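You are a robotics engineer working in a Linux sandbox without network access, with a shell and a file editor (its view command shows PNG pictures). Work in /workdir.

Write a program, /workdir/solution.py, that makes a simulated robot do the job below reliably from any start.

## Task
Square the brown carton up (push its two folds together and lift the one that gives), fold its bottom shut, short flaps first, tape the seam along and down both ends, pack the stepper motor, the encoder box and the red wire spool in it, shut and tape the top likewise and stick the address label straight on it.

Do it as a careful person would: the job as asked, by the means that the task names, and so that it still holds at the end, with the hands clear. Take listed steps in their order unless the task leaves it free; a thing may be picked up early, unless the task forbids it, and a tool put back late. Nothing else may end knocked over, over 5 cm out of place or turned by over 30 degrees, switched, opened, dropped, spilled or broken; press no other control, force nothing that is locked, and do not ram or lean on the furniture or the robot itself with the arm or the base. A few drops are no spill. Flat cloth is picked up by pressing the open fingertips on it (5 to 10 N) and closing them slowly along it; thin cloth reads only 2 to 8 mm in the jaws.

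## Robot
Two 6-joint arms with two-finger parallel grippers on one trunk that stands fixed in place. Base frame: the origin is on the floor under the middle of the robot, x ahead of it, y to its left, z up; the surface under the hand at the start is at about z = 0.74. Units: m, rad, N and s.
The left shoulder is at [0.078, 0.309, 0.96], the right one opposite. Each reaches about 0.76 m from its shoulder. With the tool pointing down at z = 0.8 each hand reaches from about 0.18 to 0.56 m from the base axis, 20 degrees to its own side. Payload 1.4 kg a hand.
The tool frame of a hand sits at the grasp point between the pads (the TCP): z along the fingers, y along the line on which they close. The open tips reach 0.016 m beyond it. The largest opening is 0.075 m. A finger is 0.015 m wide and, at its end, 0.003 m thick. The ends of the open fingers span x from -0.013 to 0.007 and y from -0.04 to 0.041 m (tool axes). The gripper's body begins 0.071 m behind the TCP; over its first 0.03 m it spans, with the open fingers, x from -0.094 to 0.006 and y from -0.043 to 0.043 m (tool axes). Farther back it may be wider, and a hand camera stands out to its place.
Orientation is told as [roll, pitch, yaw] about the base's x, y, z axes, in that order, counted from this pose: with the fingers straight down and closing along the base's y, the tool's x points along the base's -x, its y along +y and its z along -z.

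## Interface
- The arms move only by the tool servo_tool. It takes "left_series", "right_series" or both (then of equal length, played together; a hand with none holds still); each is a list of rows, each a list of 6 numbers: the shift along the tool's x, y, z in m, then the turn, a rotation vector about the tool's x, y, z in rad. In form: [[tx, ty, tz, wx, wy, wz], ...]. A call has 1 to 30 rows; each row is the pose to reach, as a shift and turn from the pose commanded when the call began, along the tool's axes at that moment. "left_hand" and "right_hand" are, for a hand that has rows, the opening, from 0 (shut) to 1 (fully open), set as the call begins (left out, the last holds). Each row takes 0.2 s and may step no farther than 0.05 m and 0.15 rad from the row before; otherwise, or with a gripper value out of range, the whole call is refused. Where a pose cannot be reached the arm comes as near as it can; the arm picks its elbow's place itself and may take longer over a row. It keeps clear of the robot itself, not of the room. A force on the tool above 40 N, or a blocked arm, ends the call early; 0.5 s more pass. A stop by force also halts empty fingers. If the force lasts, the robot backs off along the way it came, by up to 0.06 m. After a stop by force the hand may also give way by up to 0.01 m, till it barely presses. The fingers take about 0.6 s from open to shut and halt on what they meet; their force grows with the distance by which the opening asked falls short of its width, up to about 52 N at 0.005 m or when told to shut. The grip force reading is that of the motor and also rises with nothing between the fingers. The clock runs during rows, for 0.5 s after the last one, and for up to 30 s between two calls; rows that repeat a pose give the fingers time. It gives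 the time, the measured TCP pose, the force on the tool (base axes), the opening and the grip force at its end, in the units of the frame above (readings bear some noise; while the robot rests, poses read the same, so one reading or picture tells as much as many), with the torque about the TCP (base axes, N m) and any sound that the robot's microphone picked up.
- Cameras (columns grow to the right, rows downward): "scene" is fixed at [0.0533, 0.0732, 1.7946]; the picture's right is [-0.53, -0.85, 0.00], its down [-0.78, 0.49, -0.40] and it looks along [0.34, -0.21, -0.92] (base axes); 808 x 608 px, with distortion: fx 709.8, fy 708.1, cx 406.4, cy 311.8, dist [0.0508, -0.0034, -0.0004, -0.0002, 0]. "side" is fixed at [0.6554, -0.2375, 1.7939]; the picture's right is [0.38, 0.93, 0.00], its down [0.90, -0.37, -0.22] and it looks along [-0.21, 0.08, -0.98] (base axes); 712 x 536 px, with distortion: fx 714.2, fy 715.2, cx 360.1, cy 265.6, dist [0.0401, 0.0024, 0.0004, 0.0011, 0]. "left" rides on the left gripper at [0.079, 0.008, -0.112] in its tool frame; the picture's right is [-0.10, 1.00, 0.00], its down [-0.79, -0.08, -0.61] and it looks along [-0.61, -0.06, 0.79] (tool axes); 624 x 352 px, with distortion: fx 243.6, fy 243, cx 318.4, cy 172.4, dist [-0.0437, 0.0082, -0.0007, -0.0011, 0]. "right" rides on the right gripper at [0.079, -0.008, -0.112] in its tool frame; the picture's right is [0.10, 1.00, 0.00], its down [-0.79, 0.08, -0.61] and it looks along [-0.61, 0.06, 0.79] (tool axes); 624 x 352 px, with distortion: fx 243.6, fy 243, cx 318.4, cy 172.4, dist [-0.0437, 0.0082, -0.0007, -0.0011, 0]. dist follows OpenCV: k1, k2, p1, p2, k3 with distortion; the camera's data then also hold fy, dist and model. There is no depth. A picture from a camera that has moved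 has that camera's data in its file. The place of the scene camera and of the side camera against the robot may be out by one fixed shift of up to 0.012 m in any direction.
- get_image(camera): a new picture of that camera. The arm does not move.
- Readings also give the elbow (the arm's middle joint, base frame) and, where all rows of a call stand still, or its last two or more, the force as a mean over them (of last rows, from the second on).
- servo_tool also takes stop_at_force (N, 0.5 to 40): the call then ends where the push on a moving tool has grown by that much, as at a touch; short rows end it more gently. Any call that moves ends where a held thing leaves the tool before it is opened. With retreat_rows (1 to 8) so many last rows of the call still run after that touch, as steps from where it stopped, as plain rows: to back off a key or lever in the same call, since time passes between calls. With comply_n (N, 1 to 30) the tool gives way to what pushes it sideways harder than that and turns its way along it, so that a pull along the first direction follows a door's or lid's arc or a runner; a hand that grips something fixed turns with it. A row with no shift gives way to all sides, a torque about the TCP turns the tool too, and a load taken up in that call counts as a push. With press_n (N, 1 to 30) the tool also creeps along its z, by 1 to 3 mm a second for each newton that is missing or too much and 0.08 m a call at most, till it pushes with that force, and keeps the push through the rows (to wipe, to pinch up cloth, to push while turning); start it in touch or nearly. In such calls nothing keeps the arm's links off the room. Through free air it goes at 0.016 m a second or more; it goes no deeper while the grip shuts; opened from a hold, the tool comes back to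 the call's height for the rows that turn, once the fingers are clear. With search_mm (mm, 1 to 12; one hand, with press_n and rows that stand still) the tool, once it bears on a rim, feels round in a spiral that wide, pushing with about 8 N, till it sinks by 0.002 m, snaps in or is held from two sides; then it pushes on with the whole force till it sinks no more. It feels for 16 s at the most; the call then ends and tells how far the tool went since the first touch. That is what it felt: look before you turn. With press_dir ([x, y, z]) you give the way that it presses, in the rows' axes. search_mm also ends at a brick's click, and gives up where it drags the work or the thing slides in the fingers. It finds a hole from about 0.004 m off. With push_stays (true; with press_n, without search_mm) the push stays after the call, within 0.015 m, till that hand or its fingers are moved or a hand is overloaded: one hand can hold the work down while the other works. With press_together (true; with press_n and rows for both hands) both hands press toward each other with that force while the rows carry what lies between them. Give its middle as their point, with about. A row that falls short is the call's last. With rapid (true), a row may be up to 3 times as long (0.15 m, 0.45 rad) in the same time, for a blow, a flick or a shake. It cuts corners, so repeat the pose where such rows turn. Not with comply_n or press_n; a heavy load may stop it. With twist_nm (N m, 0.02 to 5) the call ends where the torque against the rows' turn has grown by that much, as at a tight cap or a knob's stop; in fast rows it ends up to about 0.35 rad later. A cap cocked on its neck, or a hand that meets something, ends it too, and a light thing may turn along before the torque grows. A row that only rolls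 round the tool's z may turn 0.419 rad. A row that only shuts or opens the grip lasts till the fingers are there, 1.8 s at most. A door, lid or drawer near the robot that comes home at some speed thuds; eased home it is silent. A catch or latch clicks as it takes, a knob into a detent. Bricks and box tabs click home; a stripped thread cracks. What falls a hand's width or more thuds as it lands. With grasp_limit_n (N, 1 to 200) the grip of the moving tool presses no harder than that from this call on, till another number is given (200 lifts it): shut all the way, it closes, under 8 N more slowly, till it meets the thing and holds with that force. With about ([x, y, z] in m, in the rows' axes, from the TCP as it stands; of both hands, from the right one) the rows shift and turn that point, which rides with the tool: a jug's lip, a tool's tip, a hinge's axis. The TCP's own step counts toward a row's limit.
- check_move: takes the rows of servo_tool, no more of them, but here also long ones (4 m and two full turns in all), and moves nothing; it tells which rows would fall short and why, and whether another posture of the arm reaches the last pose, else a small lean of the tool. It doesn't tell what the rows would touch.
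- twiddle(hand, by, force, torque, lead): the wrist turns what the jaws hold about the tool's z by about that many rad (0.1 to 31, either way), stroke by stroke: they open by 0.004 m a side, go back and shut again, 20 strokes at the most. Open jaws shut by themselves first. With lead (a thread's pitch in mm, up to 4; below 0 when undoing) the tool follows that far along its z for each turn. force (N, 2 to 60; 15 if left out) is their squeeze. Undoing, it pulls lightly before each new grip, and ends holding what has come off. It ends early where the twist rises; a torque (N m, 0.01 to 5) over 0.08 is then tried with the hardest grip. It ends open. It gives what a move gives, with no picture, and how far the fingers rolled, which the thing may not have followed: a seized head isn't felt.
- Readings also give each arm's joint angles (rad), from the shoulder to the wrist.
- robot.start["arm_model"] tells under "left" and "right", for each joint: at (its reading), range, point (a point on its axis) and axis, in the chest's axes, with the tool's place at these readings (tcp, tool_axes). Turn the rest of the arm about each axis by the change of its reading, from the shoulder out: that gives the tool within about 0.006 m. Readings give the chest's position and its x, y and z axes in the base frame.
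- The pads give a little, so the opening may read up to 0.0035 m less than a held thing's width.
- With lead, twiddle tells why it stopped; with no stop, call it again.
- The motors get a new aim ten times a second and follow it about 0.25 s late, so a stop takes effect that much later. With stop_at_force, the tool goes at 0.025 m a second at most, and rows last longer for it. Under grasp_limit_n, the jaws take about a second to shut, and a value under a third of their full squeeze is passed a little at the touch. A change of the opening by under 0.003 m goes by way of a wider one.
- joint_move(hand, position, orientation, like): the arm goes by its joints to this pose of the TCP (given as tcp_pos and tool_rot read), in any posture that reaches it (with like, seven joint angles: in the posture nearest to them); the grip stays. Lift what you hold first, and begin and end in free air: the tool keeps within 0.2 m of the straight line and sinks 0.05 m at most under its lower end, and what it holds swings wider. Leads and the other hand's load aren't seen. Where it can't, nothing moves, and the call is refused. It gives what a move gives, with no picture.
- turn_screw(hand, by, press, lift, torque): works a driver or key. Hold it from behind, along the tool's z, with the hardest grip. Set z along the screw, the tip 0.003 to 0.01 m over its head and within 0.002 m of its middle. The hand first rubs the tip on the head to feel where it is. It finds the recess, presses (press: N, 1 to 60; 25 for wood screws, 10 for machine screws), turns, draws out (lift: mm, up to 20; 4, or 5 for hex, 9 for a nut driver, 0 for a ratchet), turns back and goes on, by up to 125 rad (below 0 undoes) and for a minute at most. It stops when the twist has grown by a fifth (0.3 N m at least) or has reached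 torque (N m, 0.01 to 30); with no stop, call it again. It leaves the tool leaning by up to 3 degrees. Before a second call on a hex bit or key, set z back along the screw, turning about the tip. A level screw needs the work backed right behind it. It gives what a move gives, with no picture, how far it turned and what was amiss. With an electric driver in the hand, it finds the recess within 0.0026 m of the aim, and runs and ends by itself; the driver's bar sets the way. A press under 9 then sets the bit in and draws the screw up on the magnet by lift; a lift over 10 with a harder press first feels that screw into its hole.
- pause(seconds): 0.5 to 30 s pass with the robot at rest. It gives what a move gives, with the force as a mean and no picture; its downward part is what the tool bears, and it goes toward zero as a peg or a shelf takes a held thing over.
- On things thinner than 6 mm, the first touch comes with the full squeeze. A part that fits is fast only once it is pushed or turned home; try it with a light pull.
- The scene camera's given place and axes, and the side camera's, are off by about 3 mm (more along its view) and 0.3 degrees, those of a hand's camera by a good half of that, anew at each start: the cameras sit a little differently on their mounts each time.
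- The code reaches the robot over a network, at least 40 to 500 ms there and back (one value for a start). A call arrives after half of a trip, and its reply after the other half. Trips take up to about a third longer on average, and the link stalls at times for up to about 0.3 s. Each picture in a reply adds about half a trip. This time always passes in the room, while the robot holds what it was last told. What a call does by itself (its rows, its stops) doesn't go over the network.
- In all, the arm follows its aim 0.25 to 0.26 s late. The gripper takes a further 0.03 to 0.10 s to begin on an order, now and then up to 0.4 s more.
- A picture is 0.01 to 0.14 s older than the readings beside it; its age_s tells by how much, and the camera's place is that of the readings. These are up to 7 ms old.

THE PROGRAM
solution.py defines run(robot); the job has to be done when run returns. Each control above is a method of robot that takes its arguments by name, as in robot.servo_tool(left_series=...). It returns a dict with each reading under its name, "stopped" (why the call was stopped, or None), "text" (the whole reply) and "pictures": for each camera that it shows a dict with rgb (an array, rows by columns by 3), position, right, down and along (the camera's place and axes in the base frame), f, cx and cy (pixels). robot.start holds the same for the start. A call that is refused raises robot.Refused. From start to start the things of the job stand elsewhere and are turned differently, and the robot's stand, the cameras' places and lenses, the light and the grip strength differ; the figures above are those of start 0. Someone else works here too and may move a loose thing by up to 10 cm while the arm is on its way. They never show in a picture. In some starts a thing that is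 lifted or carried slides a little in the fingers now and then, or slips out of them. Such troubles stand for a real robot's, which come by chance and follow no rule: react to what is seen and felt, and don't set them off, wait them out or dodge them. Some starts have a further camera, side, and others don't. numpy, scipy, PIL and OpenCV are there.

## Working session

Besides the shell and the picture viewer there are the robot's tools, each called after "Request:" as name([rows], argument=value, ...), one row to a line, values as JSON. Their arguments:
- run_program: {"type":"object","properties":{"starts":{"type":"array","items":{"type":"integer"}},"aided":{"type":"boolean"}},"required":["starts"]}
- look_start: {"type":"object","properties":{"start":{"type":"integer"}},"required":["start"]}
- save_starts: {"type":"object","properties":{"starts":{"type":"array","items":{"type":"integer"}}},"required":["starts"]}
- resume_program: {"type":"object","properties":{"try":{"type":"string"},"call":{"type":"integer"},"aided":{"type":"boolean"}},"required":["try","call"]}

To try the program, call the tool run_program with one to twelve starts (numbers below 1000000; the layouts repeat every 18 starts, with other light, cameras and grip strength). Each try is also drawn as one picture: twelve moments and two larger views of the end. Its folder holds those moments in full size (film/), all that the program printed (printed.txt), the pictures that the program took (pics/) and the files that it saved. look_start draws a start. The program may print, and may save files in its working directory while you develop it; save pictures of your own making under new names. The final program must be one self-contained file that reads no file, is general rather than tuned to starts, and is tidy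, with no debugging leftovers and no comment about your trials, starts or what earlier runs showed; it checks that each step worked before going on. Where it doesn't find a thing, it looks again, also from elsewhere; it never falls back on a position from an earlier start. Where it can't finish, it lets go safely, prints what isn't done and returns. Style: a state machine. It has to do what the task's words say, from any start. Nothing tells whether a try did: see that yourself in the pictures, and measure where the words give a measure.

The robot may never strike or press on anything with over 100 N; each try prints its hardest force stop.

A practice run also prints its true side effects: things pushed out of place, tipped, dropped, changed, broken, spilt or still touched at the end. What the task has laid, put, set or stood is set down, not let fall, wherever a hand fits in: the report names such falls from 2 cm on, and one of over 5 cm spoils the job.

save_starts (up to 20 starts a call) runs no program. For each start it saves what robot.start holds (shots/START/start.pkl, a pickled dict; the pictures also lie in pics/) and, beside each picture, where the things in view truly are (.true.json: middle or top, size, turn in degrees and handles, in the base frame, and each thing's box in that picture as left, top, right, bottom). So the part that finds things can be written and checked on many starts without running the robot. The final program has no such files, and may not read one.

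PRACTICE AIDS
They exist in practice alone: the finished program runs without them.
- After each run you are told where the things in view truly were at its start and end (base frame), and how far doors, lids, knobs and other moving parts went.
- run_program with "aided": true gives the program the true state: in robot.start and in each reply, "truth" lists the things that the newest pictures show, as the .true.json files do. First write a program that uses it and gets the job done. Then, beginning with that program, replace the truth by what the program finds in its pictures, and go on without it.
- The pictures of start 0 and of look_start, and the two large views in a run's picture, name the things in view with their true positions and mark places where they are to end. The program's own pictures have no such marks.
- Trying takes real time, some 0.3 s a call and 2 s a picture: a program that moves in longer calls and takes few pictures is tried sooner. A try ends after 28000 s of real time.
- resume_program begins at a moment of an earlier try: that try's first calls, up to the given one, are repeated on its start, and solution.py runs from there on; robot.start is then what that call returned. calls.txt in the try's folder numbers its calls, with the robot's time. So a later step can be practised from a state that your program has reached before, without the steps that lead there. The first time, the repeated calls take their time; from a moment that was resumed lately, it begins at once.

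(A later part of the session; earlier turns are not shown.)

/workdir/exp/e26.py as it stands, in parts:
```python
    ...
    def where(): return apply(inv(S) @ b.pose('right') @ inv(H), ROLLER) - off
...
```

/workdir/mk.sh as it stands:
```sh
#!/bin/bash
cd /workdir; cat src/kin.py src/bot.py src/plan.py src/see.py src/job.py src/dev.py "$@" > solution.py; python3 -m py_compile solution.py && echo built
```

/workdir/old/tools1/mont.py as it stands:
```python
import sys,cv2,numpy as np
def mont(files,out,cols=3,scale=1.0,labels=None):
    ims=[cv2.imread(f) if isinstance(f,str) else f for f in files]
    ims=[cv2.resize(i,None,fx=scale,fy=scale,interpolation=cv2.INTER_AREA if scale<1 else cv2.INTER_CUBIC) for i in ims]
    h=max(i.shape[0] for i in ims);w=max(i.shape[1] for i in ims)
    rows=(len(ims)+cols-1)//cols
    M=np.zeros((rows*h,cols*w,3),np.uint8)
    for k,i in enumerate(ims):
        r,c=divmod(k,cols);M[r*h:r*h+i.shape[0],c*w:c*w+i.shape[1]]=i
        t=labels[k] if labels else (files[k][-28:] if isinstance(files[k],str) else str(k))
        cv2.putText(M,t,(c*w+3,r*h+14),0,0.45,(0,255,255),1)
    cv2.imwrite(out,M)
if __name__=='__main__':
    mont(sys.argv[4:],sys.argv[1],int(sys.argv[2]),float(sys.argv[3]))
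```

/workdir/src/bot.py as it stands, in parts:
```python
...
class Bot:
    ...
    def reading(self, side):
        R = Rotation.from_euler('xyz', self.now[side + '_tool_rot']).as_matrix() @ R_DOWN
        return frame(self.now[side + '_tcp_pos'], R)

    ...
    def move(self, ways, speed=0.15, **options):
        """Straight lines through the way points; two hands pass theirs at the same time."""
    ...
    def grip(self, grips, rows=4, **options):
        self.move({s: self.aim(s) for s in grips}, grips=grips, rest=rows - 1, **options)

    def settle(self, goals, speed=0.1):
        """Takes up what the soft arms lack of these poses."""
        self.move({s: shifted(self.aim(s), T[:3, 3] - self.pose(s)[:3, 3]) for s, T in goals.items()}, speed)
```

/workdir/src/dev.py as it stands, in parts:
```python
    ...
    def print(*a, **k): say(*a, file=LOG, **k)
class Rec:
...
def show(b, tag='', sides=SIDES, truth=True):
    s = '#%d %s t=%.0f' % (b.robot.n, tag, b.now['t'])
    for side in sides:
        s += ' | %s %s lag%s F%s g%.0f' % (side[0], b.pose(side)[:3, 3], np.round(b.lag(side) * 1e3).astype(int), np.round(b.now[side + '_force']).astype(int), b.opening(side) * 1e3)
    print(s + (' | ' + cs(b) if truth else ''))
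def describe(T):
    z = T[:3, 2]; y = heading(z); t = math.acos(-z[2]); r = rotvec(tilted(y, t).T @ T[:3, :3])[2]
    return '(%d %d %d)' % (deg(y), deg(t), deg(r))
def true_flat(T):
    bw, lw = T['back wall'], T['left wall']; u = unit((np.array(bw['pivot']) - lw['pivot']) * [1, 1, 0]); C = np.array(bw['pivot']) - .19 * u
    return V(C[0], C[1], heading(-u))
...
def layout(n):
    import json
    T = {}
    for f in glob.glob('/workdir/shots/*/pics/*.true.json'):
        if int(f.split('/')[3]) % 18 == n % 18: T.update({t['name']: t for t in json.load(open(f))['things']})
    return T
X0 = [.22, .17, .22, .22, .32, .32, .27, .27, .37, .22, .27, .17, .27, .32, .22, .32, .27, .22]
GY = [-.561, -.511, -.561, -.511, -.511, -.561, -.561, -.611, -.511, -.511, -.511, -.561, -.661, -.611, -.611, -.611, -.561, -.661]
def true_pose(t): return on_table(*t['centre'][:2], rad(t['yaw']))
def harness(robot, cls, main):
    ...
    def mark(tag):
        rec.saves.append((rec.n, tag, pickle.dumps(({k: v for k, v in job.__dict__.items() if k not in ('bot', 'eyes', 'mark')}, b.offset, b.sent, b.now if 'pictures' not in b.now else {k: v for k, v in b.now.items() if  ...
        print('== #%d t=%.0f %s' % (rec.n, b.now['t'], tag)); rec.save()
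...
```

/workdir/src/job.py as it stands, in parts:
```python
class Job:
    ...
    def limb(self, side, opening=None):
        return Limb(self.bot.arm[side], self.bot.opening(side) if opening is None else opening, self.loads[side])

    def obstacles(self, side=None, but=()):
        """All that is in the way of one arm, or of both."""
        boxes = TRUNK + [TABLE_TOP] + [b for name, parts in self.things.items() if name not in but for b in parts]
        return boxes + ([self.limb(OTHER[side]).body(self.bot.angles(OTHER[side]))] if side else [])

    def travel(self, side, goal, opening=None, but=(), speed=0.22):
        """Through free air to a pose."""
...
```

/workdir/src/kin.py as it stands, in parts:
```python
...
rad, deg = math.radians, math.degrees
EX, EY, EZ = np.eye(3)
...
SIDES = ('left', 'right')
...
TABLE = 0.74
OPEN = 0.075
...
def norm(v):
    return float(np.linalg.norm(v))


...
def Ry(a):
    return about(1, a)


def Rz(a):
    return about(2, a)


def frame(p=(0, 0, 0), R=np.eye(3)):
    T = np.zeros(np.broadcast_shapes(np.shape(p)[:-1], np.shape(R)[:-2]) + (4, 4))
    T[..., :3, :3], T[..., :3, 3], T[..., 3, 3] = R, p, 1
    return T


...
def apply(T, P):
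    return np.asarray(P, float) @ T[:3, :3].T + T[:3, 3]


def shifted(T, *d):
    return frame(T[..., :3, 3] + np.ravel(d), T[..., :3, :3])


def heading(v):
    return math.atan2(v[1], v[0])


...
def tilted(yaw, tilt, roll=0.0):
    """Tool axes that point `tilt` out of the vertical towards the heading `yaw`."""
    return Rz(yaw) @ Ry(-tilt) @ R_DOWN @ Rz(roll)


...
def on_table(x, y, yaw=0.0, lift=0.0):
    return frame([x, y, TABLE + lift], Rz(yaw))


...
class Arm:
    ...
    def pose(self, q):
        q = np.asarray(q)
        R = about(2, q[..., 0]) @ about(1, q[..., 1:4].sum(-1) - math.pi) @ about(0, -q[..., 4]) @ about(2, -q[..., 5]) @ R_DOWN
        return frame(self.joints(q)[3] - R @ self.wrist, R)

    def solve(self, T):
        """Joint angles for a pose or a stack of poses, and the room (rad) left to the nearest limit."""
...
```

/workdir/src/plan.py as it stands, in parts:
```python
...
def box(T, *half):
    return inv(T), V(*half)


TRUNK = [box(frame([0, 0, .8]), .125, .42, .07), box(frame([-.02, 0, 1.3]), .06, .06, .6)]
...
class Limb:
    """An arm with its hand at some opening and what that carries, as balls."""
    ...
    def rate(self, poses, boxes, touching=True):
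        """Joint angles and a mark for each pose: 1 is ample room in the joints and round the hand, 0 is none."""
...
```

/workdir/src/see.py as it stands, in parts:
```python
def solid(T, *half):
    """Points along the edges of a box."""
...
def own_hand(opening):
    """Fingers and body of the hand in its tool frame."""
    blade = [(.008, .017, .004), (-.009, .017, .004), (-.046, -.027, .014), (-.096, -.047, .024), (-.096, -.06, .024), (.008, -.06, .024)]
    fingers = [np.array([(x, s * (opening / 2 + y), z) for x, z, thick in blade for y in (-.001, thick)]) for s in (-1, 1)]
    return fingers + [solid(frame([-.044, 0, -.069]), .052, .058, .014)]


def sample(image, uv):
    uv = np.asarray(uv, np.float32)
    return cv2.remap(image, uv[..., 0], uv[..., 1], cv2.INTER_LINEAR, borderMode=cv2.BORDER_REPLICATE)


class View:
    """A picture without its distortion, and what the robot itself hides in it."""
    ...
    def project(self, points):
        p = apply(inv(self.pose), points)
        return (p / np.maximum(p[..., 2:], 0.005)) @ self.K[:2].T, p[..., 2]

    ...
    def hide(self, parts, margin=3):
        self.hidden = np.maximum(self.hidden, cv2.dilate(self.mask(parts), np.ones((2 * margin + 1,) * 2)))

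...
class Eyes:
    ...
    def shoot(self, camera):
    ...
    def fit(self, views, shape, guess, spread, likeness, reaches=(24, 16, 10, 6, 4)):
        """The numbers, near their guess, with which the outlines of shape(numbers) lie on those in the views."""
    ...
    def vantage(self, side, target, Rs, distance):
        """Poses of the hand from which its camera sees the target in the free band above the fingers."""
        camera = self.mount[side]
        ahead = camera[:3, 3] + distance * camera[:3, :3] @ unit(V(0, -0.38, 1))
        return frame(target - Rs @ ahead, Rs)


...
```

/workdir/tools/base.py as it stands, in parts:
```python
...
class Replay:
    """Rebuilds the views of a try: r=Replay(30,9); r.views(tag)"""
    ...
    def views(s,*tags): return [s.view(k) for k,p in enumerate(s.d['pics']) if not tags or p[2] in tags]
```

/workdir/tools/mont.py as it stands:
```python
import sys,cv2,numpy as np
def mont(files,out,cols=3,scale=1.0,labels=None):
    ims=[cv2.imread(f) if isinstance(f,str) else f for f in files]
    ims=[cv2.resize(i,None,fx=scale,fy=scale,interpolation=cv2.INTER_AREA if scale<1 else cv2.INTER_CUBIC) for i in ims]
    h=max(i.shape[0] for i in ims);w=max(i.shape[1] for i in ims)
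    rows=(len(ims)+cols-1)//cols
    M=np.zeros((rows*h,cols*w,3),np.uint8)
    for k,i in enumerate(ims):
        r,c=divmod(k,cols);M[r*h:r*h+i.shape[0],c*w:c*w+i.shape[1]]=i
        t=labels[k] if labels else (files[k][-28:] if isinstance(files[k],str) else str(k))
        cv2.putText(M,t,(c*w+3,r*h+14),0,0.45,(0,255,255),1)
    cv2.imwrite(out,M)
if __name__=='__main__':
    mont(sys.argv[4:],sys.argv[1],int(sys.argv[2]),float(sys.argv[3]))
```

```bash
cd /workdir; cat > exp/w.py <<'EOF'
SIZES = {'stepper motor': (.021, .021, .03), 'encoder box': (.0375, .024, .0225), 'red wire spool': (.026, .026, .019)}
def true_world(j):
    T = layout(START); j.front, gy = X0[START % 18], GY[START % 18]
    for n, h in SIZES.items(): j.things[n] = [box(true_pose(T[n]) @ frame([0, 0, h[2]]), *h)]
    L = true_pose(T['address label']) @ frame([0, 0, .075], Rz(-math.pi / 2)); j.label = L
    j.things['feeder'] = [box(L @ frame([-.036, 0, -.038]), .06, .06, .037)]
    G = frame([j.front + .224, gy, .769], Rz(rad(10))); j.gun = G
    j.things['gun'] = [box(G @ frame([.036, .009, 0]), .05, .05, .029), box(G @ frame([-.088, -.017, 0]), .066, .011, .016), box(G @ frame([.11, -.03, 0]), .043, .032, .029)]
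    j.things['leaflet'] = [box(frame([j.front + .39, gy + .3, TABLE], Ry(rad(36))) @ frame([.05, 0, .165]), .05, .25, .165)]
def tp(b, *keys):
    for k, v in b.robot.fresh.items():
        if any(w in k for w in keys): print('   ', {a: c for a, c in v.items() if a != 'box'})
EOF
cat > exp/l1.py <<'EOF'
def run(robot): harness(robot, Job, main)
def main(j):
    b = j.bot; true_world(j); L = j.label
    F = on_table(*true_flat(b.robot.truth)); j.things['carton'] = [box(F, .19, .125, .013)]; j.F = F
    Rs = np.array([tilted(heading(-L[:3, 0]) + rad(a), rad(t), rad(r)) for t in (75, 70, 65) for a in (0, -15, 15, -30, 30) for r in (90, -90)])
    P = frame(apply(L, [.046, 0, 0]), Rs); q, m = j.limb('left', .03).rate(P, j.obstacles(but=['feeder'])); T = P[m.argmax()]; print(m.round(1), describe(T))
    j.T = T
    j.travel('left', shifted(T, .05 * L[:3, 0]), .03); j.eyes.shoot('left')
    b.move({'left': T}, .06, rest=1); b.settle({'left': T}); show(b, 'at', ['left'], False); j.eyes.shoot('left'); tp(b, 'label')
    b.grip({'left': 0}, 5); show(b, 'shut', ['left'], False); j.eyes.shoot('left'); tp(b, 'label'); j.mark('pinched')
    b.move({'left': shifted(T, .01 * L[:3, 0] + .02 * EZ)}, .04, rest=1); show(b, 'up', ['left'], False); j.eyes.shoot('left'); tp(b, 'label')
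    b.move({'left': shifted(T, .03 * L[:3, 0] + .08 * EZ)}, .06, rest=1); show(b, 'off', ['left'], False); j.eyes.shoot('left'); j.eyes.shoot('scene'); tp(b, 'label')
    j.mark('lifted')
EOF
./mk.sh exp/w.py exp/l1.py && python3 tools/sim.py 13 2>&1 | tail; cat last.sh
```

```text
built
--- start 13
[ 1.  -0.6  0.3 -0.1 -0.  -0.6 -0.4 -0.2 -6.4 -1.   1.  -0.2  0.4  0.  -0.6 -0.2 -0.2 -0.1 -7.3 -1.4  1.   0.1  0.5  0.3 -1.3 -0.3  0.1  0.2 -8.  -1.7] (2 75 89)
#4 at t=8 | l [ 0.617 -0.033  0.815] lag[0 0 0] F[0 0 0] g30
#6 shut t=9 | l [ 0.617 -0.033  0.815] lag[0 0 0] F[0 0 0] g0
== #7 t=9 pinched
#8 up t=11 | l [ 0.607 -0.033  0.835] lag[0 0 0] F[0 0 0] g0
#10 off t=13 | l [ 0.587 -0.034  0.895] lag[0 0 0] F[0 0 0] g0
== #12 t=13 lifted
== #12 t=13 end
real 1 s, sim 13
#!/bin/bash
# last.sh cols scale [pattern]: montage of the newest run's own pictures (those after a resume only)
cd /workdir; date +%H:%M; d=$(ls -d runs/* | tail -1); echo $d; python3 tools/mont.py v/a.png ${1:-3} ${2:-0.7} $(ls $d/pics/*${3}*.png | grep -v 000_ | tail -n +2)
```

Request:
run_program(starts=[13], aided=true)

```text
start 13: the program ran to its end; ended at 15 s after 12 calls; force stops 0; side effects: spares label is still touched; picture: runs/031_start13/film.png
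truly, at the start (base frame, m): brown carton middle [0.411, -0.183, 0.742], turned -87.0 degrees; stepper motor middle [0.516, 0.013, 0.77], turned -65.0 degrees; brown carton inside top [0.371, -0.185, 0.823], turned -87.0 degrees; encoder box middle [0.559, 0.105, 0.762], turned 74.0 degrees; red wire spool middle [0.399, 0.015, 0.759], turned -20.0 degrees; address label middle [0.663, -0.031, 0.815], turned -88.0 degrees; brown carton left bottom flap middle [0.327, -0.158, 0.748], turned to 0.0 degrees (shut 90.0, open 0.0); brown carton front bottom flap middle [0.325, -0.188, 0.742], turned to 0.0 degrees (shut 90.0, open 0.0); brown carton left wall middle [0.409, -0.153, 0.748], turned to 2.0 degrees (shut 90.0, open 0.0); brown carton back bottom flap middle [0.334, -0.348, 0.751], turned to 0.0 degrees (shut 90.0, open 0.0); brown carton left top flap middle [0.491, -0.148, 0.748], turned to 0.0 degrees (shut 90.0, open 0.0); brown carton back wall middle [0.421, -0.342, 0.751], turned to 178.0 degrees (shut 90.0, open 0.0); brown carton right bottom flap middle [0.34, -0.377, 0.745], turned to -0.0 degrees (shut 90.0, open 0.0); brown carton front top flap middle [0.497, -0.178, 0.742], turned to 0.0 degrees (shut 90.0, open 0.0); brown carton right wall middle [0.422, -0.373, 0.745], turned to 2.0 degrees (shut 90.0, open 0.0); brown carton back top flap middle [0.507, -0.337, 0.751], turned to 0.0 degrees (shut 90.0, open 0.0)
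truly, at the end (base frame, m): brown carton middle [0.411, -0.183, 0.742], turned -87.0 degrees; stepper motor middle [0.516, 0.013, 0.77], turned -65.0 degrees; brown carton inside top [0.371, -0.185, 0.823], turned -87.0 degrees; encoder box middle [0.559, 0.105, 0.762], turned 74.0 degrees; red wire spool middle [0.399, 0.015, 0.759], turned -20.0 degrees; address label middle [0.631, -0.029, 0.873], turned -87.0 degrees; label feeder middle [0.698, -0.03, 0.777], turned -87.0 degrees; brown carton left top flap middle [0.491, -0.148, 0.748], turned to 0.0 degrees (shut 90.0, open 0.0); brown carton front top flap middle [0.497, -0.178, 0.742], turned to 0.0 degrees (shut 90.0, open 0.0); brown carton left wall middle [0.409, -0.153, 0.748], turned to 2.0 degrees (shut 90.0, open 0.0); brown carton left bottom flap middle [0.327, -0.158, 0.748], turned to 0.0 degrees (shut 90.0, open 0.0); brown carton front bottom flap middle [0.325, -0.188, 0.742], turned to 0.0 degrees (shut 90.0, open 0.0); brown carton back bottom flap middle [0.334, -0.348, 0.751], turned to 0.0 degrees (shut 90.0, open 0.0); brown carton back wall middle [0.421, -0.342, 0.751], turned to 178.0 degrees (shut 90.0, open 0.0); brown carton right bottom flap middle [0.34, -0.377, 0.745], turned to -0.0 degrees (shut 90.0, open 0.0); brown carton back top flap middle [0.507, -0.337, 0.751], turned to 0.0 degrees (shut 90.0, open 0.0)
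truly, parts that move: brown carton left bottom flap turns from 90 (shut) to 0 (open) degrees: 0 at the start, 0 to 0 on the way, 0 at the end; brown carton front bottom flap turns from 90 (shut) to 0 (open) degrees: 0 at the start, 0 to 0 on the way, 0 at the end; brown carton left wall turns from 90 (shut) to 0 (open) degrees: 2 at the start, 2 to 2 on the way, 2 at the end; brown carton back bottom flap turns from 90 (shut) to 0 (open) degrees: 0 at the start, 0 to 0 on the way, 0 at the end; brown carton left top flap turns from 90 (shut) to 0 (open) degrees: 0 at the start, 0 to 0 on the way, 0 at the end; brown carton back wall turns from 90 (shut) to 0 (open) degrees: 178 at the start, 178 to 178 on the way, 178 at the end; brown carton right bottom flap turns from 90 (shut) to 0 (open) degrees: -0 at the start, -0 to -0 on the way, -0 at the end; brown carton front top flap turns from 90 (shut) to 0 (open) degrees: 0 at the start, 0 to 0 on the way, 0 at the end
```

```bash
cd /workdir; cat > last.sh <<'EOF'
#!/bin/bash
# last.sh cols scale [glob of run dir] [first] [count]: montage of a run's own pictures
cd /workdir; d=$(ls -d runs/${3:-*} | tail -1); echo $d $(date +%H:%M); python3 tools/mont.py v/a.png ${1:-3} ${2:-0.7} $(ls $d/pics/*.png | grep -v /000_ | tail -n +${4:-1} | head -${5:-99})
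EOF
cat runs/031_start13/log.txt; ./last.sh 3 0.8
```

```text
[ 1.  -0.6  0.3 -0.1 -0.  -0.6 -0.4 -0.2 -6.4 -1.   1.  -0.2  0.4  0.  -0.6 -0.2 -0.2 -0.1 -7.3 -1.4  1.   0.1  0.5  0.3 -1.3 -0.3  0.1  0.2 -8.  -1.7] (2 75 89)
#4 at t=8 | l [ 0.617 -0.033  0.814] lag[ 2 -1 -2] F[-4  2  1] g30
    {'name': 'address label', 'centre': [0.663, -0.031, 0.815], 'size': [0.062, 0.095, 0.0], 'yaw': -88.0, 'tilt': 0, 'foot_top_z': [0.814, 0.816]}
    {'name': 'label feeder', 'centre': [0.698, -0.029, 0.777], 'size': [0.12, 0.118, 0.075], 'yaw': -88.0, 'tilt': 0, 'foot_top_z': [0.74, 0.815]}
#6 shut t=10 | l [ 0.619 -0.035  0.822] lag[  0   1 -10] F[ 2 -2  1] g0
    {'name': 'address label', 'centre': [0.663, -0.031, 0.819], 'size': [0.062, 0.095, 0.0], 'yaw': -87.0, 'tilt': 1, 'foot_top_z': [0.815, 0.824]}
    {'name': 'label feeder', 'centre': [0.698, -0.03, 0.777], 'size': [0.12, 0.118, 0.075], 'yaw': -87.0, 'tilt': 0, 'foot_top_z': [0.74, 0.815]}
== #7 t=10 pinched
#8 up t=12 | l [ 0.608 -0.03   0.831] lag[-1 -3  4] F[ 2 -2 -2] g0
    {'name': 'address label', 'centre': [0.654, -0.024, 0.823], 'size': [0.062, 0.095, 0.0], 'yaw': -87.0, 'tilt': 9, 'foot_top_z': [0.815, 0.832]}
    {'name': 'label feeder', 'centre': [0.698, -0.03, 0.777], 'size': [0.12, 0.118, 0.075], 'yaw': -87.0, 'tilt': 0, 'foot_top_z': [0.74, 0.815]}
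#10 off t=14 | l [ 0.588 -0.033  0.89 ] lag[-1  0  5] F[ 2 -2 -1] g0
    {'name': 'address label', 'centre': [0.631, -0.029, 0.873], 'size': [0.062, 0.095, 0.0], 'yaw': -87.0, 'tilt': 24, 'foot_top_z': [0.854, 0.891]}
    {'name': 'label feeder', 'centre': [0.698, -0.03, 0.777], 'size': [0.12, 0.118, 0.075], 'yaw': -87.0, 'tilt': 0, 'foot_top_z': [0.74, 0.815]}
== #12 t=14 lifted
== #12 t=14 end
real 30 s, sim 14
runs/031_start13 18:33
```

View /workdir/v/a.png

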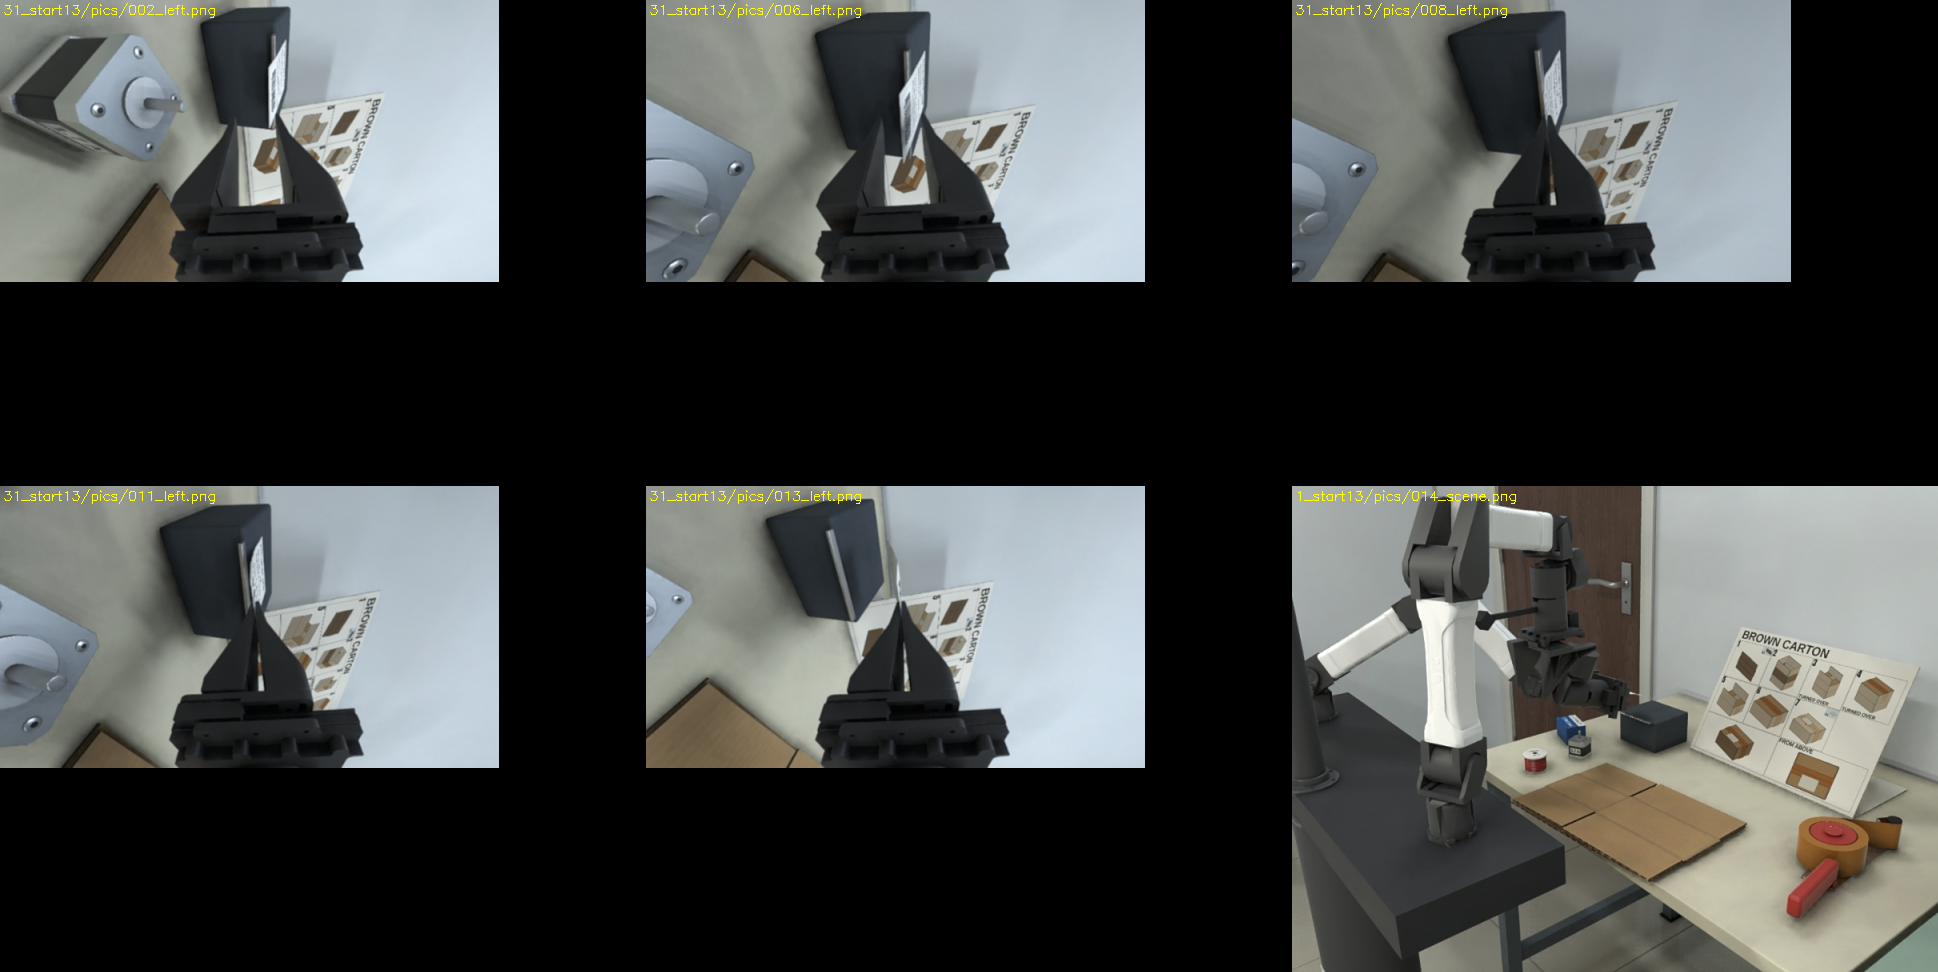

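```bash
cd /workdir; cat > exp/l2.py <<'EOF'
FROM = (31, 12)
def run(robot): harness(robot, Job, main)
def main(j):
    b = j.bot; F = j.F; top = .7515
    yaw = heading(-F[:3, 0]); R = tilted(yaw, rad(58), rad(90)); p = apply(F, [.04, 0, 0])
    at = lambda z, x=0: frame(p + z * EZ + x * F[:3, 0] + (top - TABLE) * EZ, R)
    print(b.arm['left'].solve(at(.01)))
    j.travel('left', at(.1), speed=.15)
    E = tilted(rad(10), rad(60)); j.travel('right', j.eyes.vantage('right', apply(F, [0, 0, .03]), tilted(rad(35), rad(60)), .2), OPEN); 
    def see(tag): show(b, tag, ['left'], False); j.eyes.shoot('right'); tp(b, 'address')
    see('high')
    for z in (.05, .03, .014):
        b.move({'left': at(z)}, .04, rest=1); see('z %.3f' % z)
    j.mark('laid')
    b.move({'left': at(.03, .02)}, .04, rest=1); see('pull')
    j.mark('pulled')
    b.move({'left': at(.014)}, .04, rest=1); b.grip({'left': .012}); see('opened')
    b.move({'left': at(.014, .04)}, .04, rest=1); see('back')
    b.move({'left': at(.08, .06)}, .06, rest=1); see('up')
EOF
./mk.sh exp/w.py exp/l2.py
```

```text
built
```

Request:
resume_program(try="031_start13", call=12, aided=true)

```text
start 13: the program ran to its end; ended at 39 s after 18 calls; force stops 0; side effects: none; picture: runs/032_start13/film.png
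truly, at the start (base frame, m): brown carton middle [0.411, -0.183, 0.742], turned -87.0 degrees; stepper motor middle [0.516, 0.013, 0.77], turned -65.0 degrees; brown carton inside top [0.371, -0.185, 0.823], turned -87.0 degrees; encoder box middle [0.559, 0.105, 0.762], turned 74.0 degrees; red wire spool middle [0.399, 0.015, 0.759], turned -20.0 degrees; address label middle [0.663, -0.031, 0.815], turned -88.0 degrees; brown carton left bottom flap middle [0.327, -0.158, 0.748], turned to 0.0 degrees (shut 90.0, open 0.0); brown carton front bottom flap middle [0.325, -0.188, 0.742], turned to 0.0 degrees (shut 90.0, open 0.0); brown carton left wall middle [0.409, -0.153, 0.748], turned to 2.0 degrees (shut 90.0, open 0.0); brown carton back bottom flap middle [0.334, -0.348, 0.751], turned to 0.0 degrees (shut 90.0, open 0.0); brown carton left top flap middle [0.491, -0.148, 0.748], turned to 0.0 degrees (shut 90.0, open 0.0); brown carton back wall middle [0.421, -0.342, 0.751], turned to 178.0 degrees (shut 90.0, open 0.0); brown carton right bottom flap middle [0.34, -0.377, 0.745], turned to -0.0 degrees (shut 90.0, open 0.0); brown carton front top flap middle [0.497, -0.178, 0.742], turned to 0.0 degrees (shut 90.0, open 0.0); brown carton right wall middle [0.422, -0.373, 0.745], turned to 2.0 degrees (shut 90.0, open 0.0); brown carton back top flap middle [0.507, -0.337, 0.751], turned to 0.0 degrees (shut 90.0, open 0.0)
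truly, at the end (base frame, m): brown carton middle [0.397, -0.127, 0.742], turned -86.0 degrees; stepper motor middle [0.516, 0.014, 0.77], turned -65.0 degrees; brown carton inside top [0.358, -0.129, 0.823], turned -86.0 degrees; encoder box middle [0.559, 0.105, 0.762], turned 74.0 degrees; red wire spool middle [0.399, 0.015, 0.759], turned -20.0 degrees; address label middle [0.41, -0.213, 0.753], turned -174.0 degrees; brown carton left wall middle [0.395, -0.097, 0.748], turned to 2.0 degrees (shut 90.0, open 0.0); brown carton back wall middle [0.407, -0.286, 0.751], turned to 178.0 degrees (shut 90.0, open 0.0); brown carton right wall middle [0.409, -0.317, 0.745], turned to 2.0 degrees (shut 90.0, open 0.0); brown carton front top flap middle [0.483, -0.122, 0.742], turned to 0.1 degrees (shut 90.0, open 0.0); brown carton left top flap middle [0.478, -0.092, 0.748], turned to 0.0 degrees (shut 90.0, open 0.0); brown carton front bottom flap middle [0.311, -0.132, 0.742], turned to 0.0 degrees (shut 90.0, open 0.0); brown carton back top flap middle [0.493, -0.281, 0.751], turned to 0.0 degrees (shut 90.0, open 0.0); brown carton left bottom flap middle [0.313, -0.102, 0.748], turned to 0.0 degrees (shut 90.0, open 0.0); brown carton right top flap middle [0.491, -0.311, 0.745], turned to 0.0 degrees (shut 90.0, open 0.0); brown carton back bottom flap middle [0.321, -0.292, 0.751], turned to 0.0 degrees (shut 90.0, open 0.0)
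truly, parts that move: brown carton left bottom flap turns from 90 (shut) to 0 (open) degrees: 0 at the start, 0 to 0 on the way, 0 at the end; brown carton front bottom flap turns from 90 (shut) to 0 (open) degrees: 0 at the start, 0 to 0 on the way, 0 at the end; brown carton left wall turns from 90 (shut) to 0 (open) degrees: 2 at the start, 2 to 2.2 on the way, 2 at the end; brown carton back bottom flap turns from 90 (shut) to 0 (open) degrees: 0 at the start, 0 to 0 on the way, 0 at the end; brown carton left top flap turns from 90 (shut) to 0 (open) degrees: 0 at the start, 0 to 0 on the way, 0 at the end; brown carton back wall turns from 90 (shut) to 0 (open) degrees: 178 at the start, 177.8 to 178 on the way, 178 at the end; brown carton right bottom flap turns from 90 (shut) to 0 (open) degrees: -0 at the start, -0 to -0 on the way, -0 at the end; brown carton front top flap turns from 90 (shut) to 0 (open) degrees: 0 at the start, 0 to 0.1 on the way, 0.1 at the end
```

```bash
cd /workdir; cat runs/032_start13/log.txt | cut -c1-200; ./last.sh 3 0.9 '*' 7
```

```text
(array([-0.906,  1.108,  1.518, -0.405,  0.504,  1.922]), np.float64(0.13720010078438105))
#14 high t=22 | l [ 0.416 -0.222  0.847] lag[-2 -1  5] F[ 1 -1 -1] g0
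    {'name': 'address label', 'centre': [0.419, -0.254, 0.819], 'size': [0.062, 0.095, 0.0], 'yaw': -175.0, 'tilt': 40, 'foot_top_z': [0.79, 0.849]}
#16 z 0.050 t=24 | l [ 0.415 -0.22   0.803] lag[-1 -2 -1] F[0 1 0] g0
    {'name': 'address label', 'centre': [0.419, -0.255, 0.78], 'size': [0.062, 0.095, 0.0], 'yaw': -175.0, 'tilt': 35, 'foot_top_z': [0.753, 0.806]}
#18 z 0.030 t=26 | l [ 0.414 -0.22   0.781] lag[-1 -3  0] F[-4  5  2] g0
    {'name': 'address label', 'centre': [0.419, -0.259, 0.769], 'size': [0.062, 0.095, 0.0], 'yaw': -175.0, 'tilt': 18, 'foot_top_z': [0.753, 0.785]}
#20 z 0.014 t=28 | l [ 0.413 -0.221  0.767] lag[ 0 -2 -1] F[ 3 -2 -3] g0
    {'name': 'address label', 'centre': [0.419, -0.26, 0.761], 'size': [0.062, 0.095, 0.0], 'yaw': -175.0, 'tilt': 0, 'foot_top_z': [0.753, 0.77]}
== #21 t=28 laid
#22 pull t=30 | l [ 0.41  -0.203  0.776] lag[3 1 5] F[ 1 -2 -1] g0
    {'name': 'address label', 'centre': [0.413, -0.244, 0.767], 'size': [0.062, 0.095, 0.0], 'yaw': -175.0, 'tilt': 19, 'foot_top_z': [0.753, 0.78]}
== #23 t=30 pulled
#25 opened t=34 | l [ 0.415 -0.222  0.769] lag[-1  0 -3] F[-1  2  1] g12
    {'name': 'address label', 'centre': [0.42, -0.26, 0.76], 'size': [0.062, 0.095, 0.0], 'yaw': -175.0, 'tilt': 1, 'foot_top_z': [0.753, 0.768]}
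#27 back t=36 | l [ 0.41  -0.186  0.767] lag[ 1  3 -1] F[ 0 -1  0] g12
    {'name': 'address label', 'centre': [0.414, -0.226, 0.759], 'size': [0.062, 0.095, 0.0], 'yaw': -174.0, 'tilt': 10, 'foot_top_z': [0.753, 0.765]}
#29 up t=38 | l [ 0.411 -0.163  0.829] lag[-1  1  3] F[ 2 -1 -2] g12
    {'name': 'address label', 'centre': [0.41, -0.213, 0.753], 'size': [0.062, 0.095, 0.0], 'yaw': -174.0, 'tilt': 0, 'foot_top_z': [0.753, 0.754]}
== #30 t=38 end
real 57 s, sim 38
runs/032_start13 18:36
```

View /workdir/v/a.png

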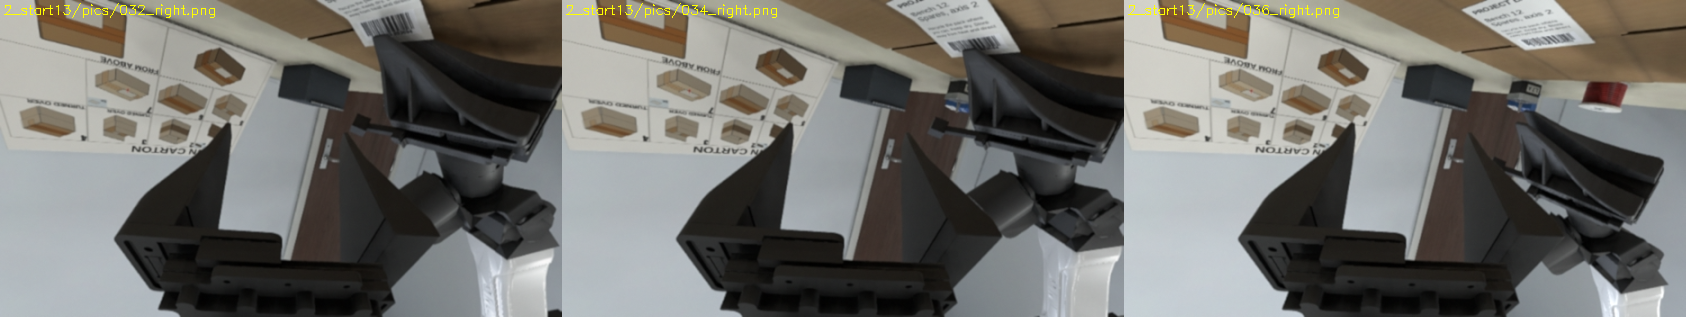

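```bash
cd /workdir
cat > tools/t5.py <<'EOF'
exec(open('/workdir/tools/base.py').read())
r=Replay(30,9); e=r.eyes; b=r.bot; rng=np.random.default_rng(0)
SAFE = TRUNK + [box(frame([.65, -.2, .7]), .5, 1, .15), box(frame([.85, -.25, .9]), .3, .35, .12)]
X,Y=np.meshgrid(np.arange(.14,.84,.025),np.arange(-.78,.34,.025),indexing='ij'); P=np.c_[X.ravel(),Y.ravel(),0*X.ravel()+.76]
tot=[]
for side in SIDES:
    v=View(side,r.start['pictures'][side]); v.hide([apply(b.reading(side),p) for p in own_hand(0.0)],8); hid=v.hidden
    arm=b.arm[side]; q=rng.uniform(arm.lo+.15,arm.hi-.15,(1500000,6)); q[:,0]=rng.uniform(-1.1,.9,len(q))
    K=arm.pose(q)@e.mount[side]; ok=(K[:,2,3]>1.0)&(K[:,2,2]<-.3)&(K[:,0,3]>.15)&(abs(K[:,1,3]+.15)<.45); q,K=q[ok][:30000],K[ok][:30000]
    q2,m=Limb(arm,0).rate(arm.pose(q),SAFE,False); ok=(m>.5)&(abs(q2-q).max(1)<.01); q,K=q[ok][:8000],K[ok][:8000]
    c=np.einsum('nji,npj->npi',K[:,:3,:3].astype('f4'),(P[None]-K[:,None,:3,3]).astype('f4')); uv=(c[...,:2]/np.maximum(c[...,2:],.01))*243+[318,172]
    vis=(c[...,2]>0)&(uv[...,0]>12)&(uv[...,0]<612)&(uv[...,1]>12)&(uv[...,1]<340); u=uv.clip(0,[623,351]).astype(int); vis&=hid[u[...,1],u[...,0]]==0
    d=np.linalg.norm(c,axis=-1); cosv=(K[:,None,2,3]-.76)/d; w=(vis*np.minimum(1,(.48/d)**2)*np.clip((cosv-.3)/.35,0,1)).astype('f4')
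    want=np.where(P[:,1]>-.2,1,.15) if side=='left' else np.where(P[:,1]<-.05,1,.15)
    ch=[]; f=lambda t:1-np.exp(-t)
    for it in range(16):
        if len(ch)==4: ch.pop(0)
        base=w[ch].sum(0); ch.append(int((f(base+w)@want-4*((q-np.radians([0,10,90,30,0,0]))**2*[1,1,1,1,1,.3]).sum(1)).argmax()))
    for i in ch: print(side,np.degrees(q[i]).round().astype(int).tolist(),K[i,:3,3],describe(arm.pose(q[i])),arm.pose(q[i])[:3,3])
    tot.append((w[ch]>.25).sum(0).reshape(X.shape))
for a,c in zip(tot[0][::-2,::-1],tot[1][::-2,::-1]): print(''.join(map(str,a)),''.join(map(str,c)))
EOF
python3 tools/t5.py
```

```text
left [4, 13, 115, 47, 54, -97] [0.383 0.205 1.109] (-82 54 179) [0.396 0.162 0.98 ]
left [-48, 38, 60, 75, -44, 78] [0.432 0.071 1.168] (33 44 156) [0.465 0.064 1.035]
left [-21, 5, 86, 79, 11, 10] [0.247 0.249 1.127] (-67 14 -35) [0.321 0.177 1.037]
left [-53, -3, 100, 62, -24, 95] [0.349 0.141 1.194] (-1 31 142) [0.349 0.099 1.063]
right [6, 25, 100, 41, 54, -96] [ 0.459 -0.371  1.103] (-73 54 -169) [ 0.478 -0.414  0.973]
right [-51, 7, 125, 40, -63, 93] [ 0.311 -0.444  1.117] (34 63 172) [ 0.375 -0.421  0.997]
right [29, 1, 91, 75, 34, -105] [ 0.403 -0.253  1.232] (-41 35 -172) [ 0.406 -0.252  1.094]
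right [-1, -18, 114, 74, 5, -25] [ 0.161 -0.365  1.105] (-28 11 -51) [ 0.249 -0.336  1.003]
222222333333332222222212222111110000000000000 000001111111111111223332222222222222222222211
222233333333332222223322222221111000000000000 000111111111111112223333322233333222222222211
222333333333322223333322112222111100000000000 011111111111111122222222223233333333333222211
112333333333323333333311111111100110000000000 111111111111111222222222223343333333333333221
222223333334433333332211111111110000000000000 111111111111122222222222223344433333333333332
222223334333222233222212211111111000000000000 111111111101222222222222223223334333332222232
222224444333222222233322221111111100000000000 110000000001123322222222222222222332222222222
223333333333222333333322222111111100000000000 110000000012222333322211123222222233332222221
223333333332333333333322222211111100000000000 000001112222222222222211113222233333333311111
222233333342222223333222222100000000000000000 000001122222222222222222233322333333322222111
222222244332222222223211111100000000000000000 000011112222222222222222232222333222222222221
222222232232222222222111111110000000000000000 000011111111222222222222222222222222222222222
222222233221122222222111111110000000000000000 000000011111111122222222323222222222222222222
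111222333211111122222111111100000000000000000 000000000001111111112221112322222222222222221
```

```bash
cd /workdir; cat > tools/t6.py <<'EOF'
exec(open('/workdir/tools/base.py').read())
def col(v,P):
    uv,d=v.project(np.array(P)); ok=(d>0)&(sample(v.hidden,uv[None])[0]==0)
    return np.median(sample(v.colour,uv[None])[0][ok],0) if ok.mean()>.6 else None
def disc(c,r,z): return [(c[0]+r*a,c[1]+r*b,z) for a in (-1,-.5,0,.5,1) for b in (-1,-.5,0,.5,1)]
rows={}
for s in (9,6,7,11,16):
    r=Replay(30,s); vs=r.views(); p=true_flat(r.truth); T=layout(s); x0,gy=X0[s],GY[s]
    def flat_parts(p): return [solid(on_table(*p,.005),.19,.1255,.005)]
    f=r.eyes.fit(vs,flat_parts,p,[.0001,.0001,.001],like_card,(40,30,20,14,10,6,4))
    G=frame([x0+.224,gy,.769],Rz(rad(10))); L=true_pose(T['address label'])@frame([0,0,.075],Rz(-math.pi/2))
    spots=dict(card=disc(p,.08,.75),table=disc((x0+.05,gy+.12),.03,.74),table2=disc((x0+.42,gy+.74),.03,.74),floor=disc((x0-.06,gy+.6),.03,.74),floor2=disc((x0+.2,gy+.88),.05,.74),hub=disc(apply(G,[.036,.009,0]),.015,.795),
      label=disc(L[:3,3],.018,.815),feeder=disc(apply(L,[-.075,0,0]),.01,.815),spool=disc(T['red wire spool']['centre'],.012,.778),motor=disc(T['stepper motor']['centre'],.012,.78),leaf=disc((x0+.5,gy+.3),.06,.85))
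    for v in vs:
        c0=col(v,spots['card'])
        for k,P in spots.items():
            c=col(v,P)
            if c is not None: rows.setdefault(k,[]).append((s,v.camera,c,None if c0 is None else c-c0))
for k,R in rows.items():
    A=np.array([x[2] for x in R]); B=np.array([x[3] for x in R if x[3] is not None])
    print('%7s %2d abs'%(k,len(R)),np.percentile(A,[5,50,95],axis=0).T.round(2).tolist(),' rel',np.percentile(B,[5,50,95],axis=0).T.round(2).tolist())
EOF
python3 tools/t6.py
```

```text
  table 23 abs [[-0.02, 0.04, 0.08], [0.05, 0.1, 0.14], [4.93, 5.14, 5.41]]  rel [[-0.17, -0.17, -0.16], [-0.2, -0.2, -0.18], [0.31, 0.48, 0.59]]
   card 50 abs [[0.16, 0.21, 0.25], [0.25, 0.29, 0.34], [4.51, 4.7, 4.93]]  rel [[0.0, 0.0, 0.0], [0.0, 0.0, 0.0], [0.0, 0.0, 0.0]]
    hub 24 abs [[0.63, 0.88, 1.05], [-0.01, 0.05, 0.26], [4.18, 4.44, 4.66]]  rel [[0.5, 0.65, 0.81], [-0.27, -0.23, -0.14], [-0.39, -0.25, -0.14]]
 table2 18 abs [[-0.11, 0.02, 0.07], [-0.09, 0.04, 0.11], [3.61, 4.87, 5.28]]  rel [[-0.28, -0.19, -0.17], [-0.37, -0.25, -0.19], [-0.94, 0.3, 0.52]]
  label 20 abs [[-0.06, 0.0, 0.04], [-0.01, 0.01, 0.04], [5.15, 5.35, 5.51]]  rel [[-0.22, -0.21, -0.2], [-0.3, -0.29, -0.28], [0.53, 0.63, 0.75]]
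 floor2 12 abs [[-0.07, 0.02, 0.07], [-0.02, 0.05, 0.11], [4.51, 4.61, 4.91]]  rel [[-0.23, -0.18, -0.18], [-0.32, -0.24, -0.23], [-0.13, 0.01, 0.22]]
 feeder 19 abs [[-0.13, -0.06, -0.03], [-0.12, -0.08, -0.03], [4.09, 4.26, 4.51]]  rel [[-0.29, -0.28, -0.25], [-0.4, -0.38, -0.34], [-0.51, -0.39, -0.24]]
  spool 22 abs [[-0.06, -0.0, 0.03], [-0.02, 0.01, 0.05], [5.16, 5.3, 5.5]]  rel [[-0.22, -0.21, -0.2], [-0.31, -0.29, -0.28], [0.46, 0.58, 0.73]]
  motor 17 abs [[-0.1, -0.03, 0.01], [-0.06, -0.03, 0.02], [4.64, 5.14, 5.44]]  rel [[-0.25, -0.23, -0.22], [-0.37, -0.33, -0.31], [0.07, 0.45, 0.71]]
   leaf 25 abs [[0.03, 0.06, 0.12], [0.02, 0.08, 0.16], [4.78, 5.02, 5.28]]  rel [[-0.18, -0.16, -0.11], [-0.26, -0.21, -0.14], [0.09, 0.34, 0.58]]
  floor 10 abs [[-0.07, 0.01, 0.07], [-0.07, -0.0, 0.06], [3.33, 3.82, 4.7]]  rel [[-0.22, -0.21, -0.18], [-0.32, -0.31, -0.24], [-1.22, -0.96, 0.08]]
```

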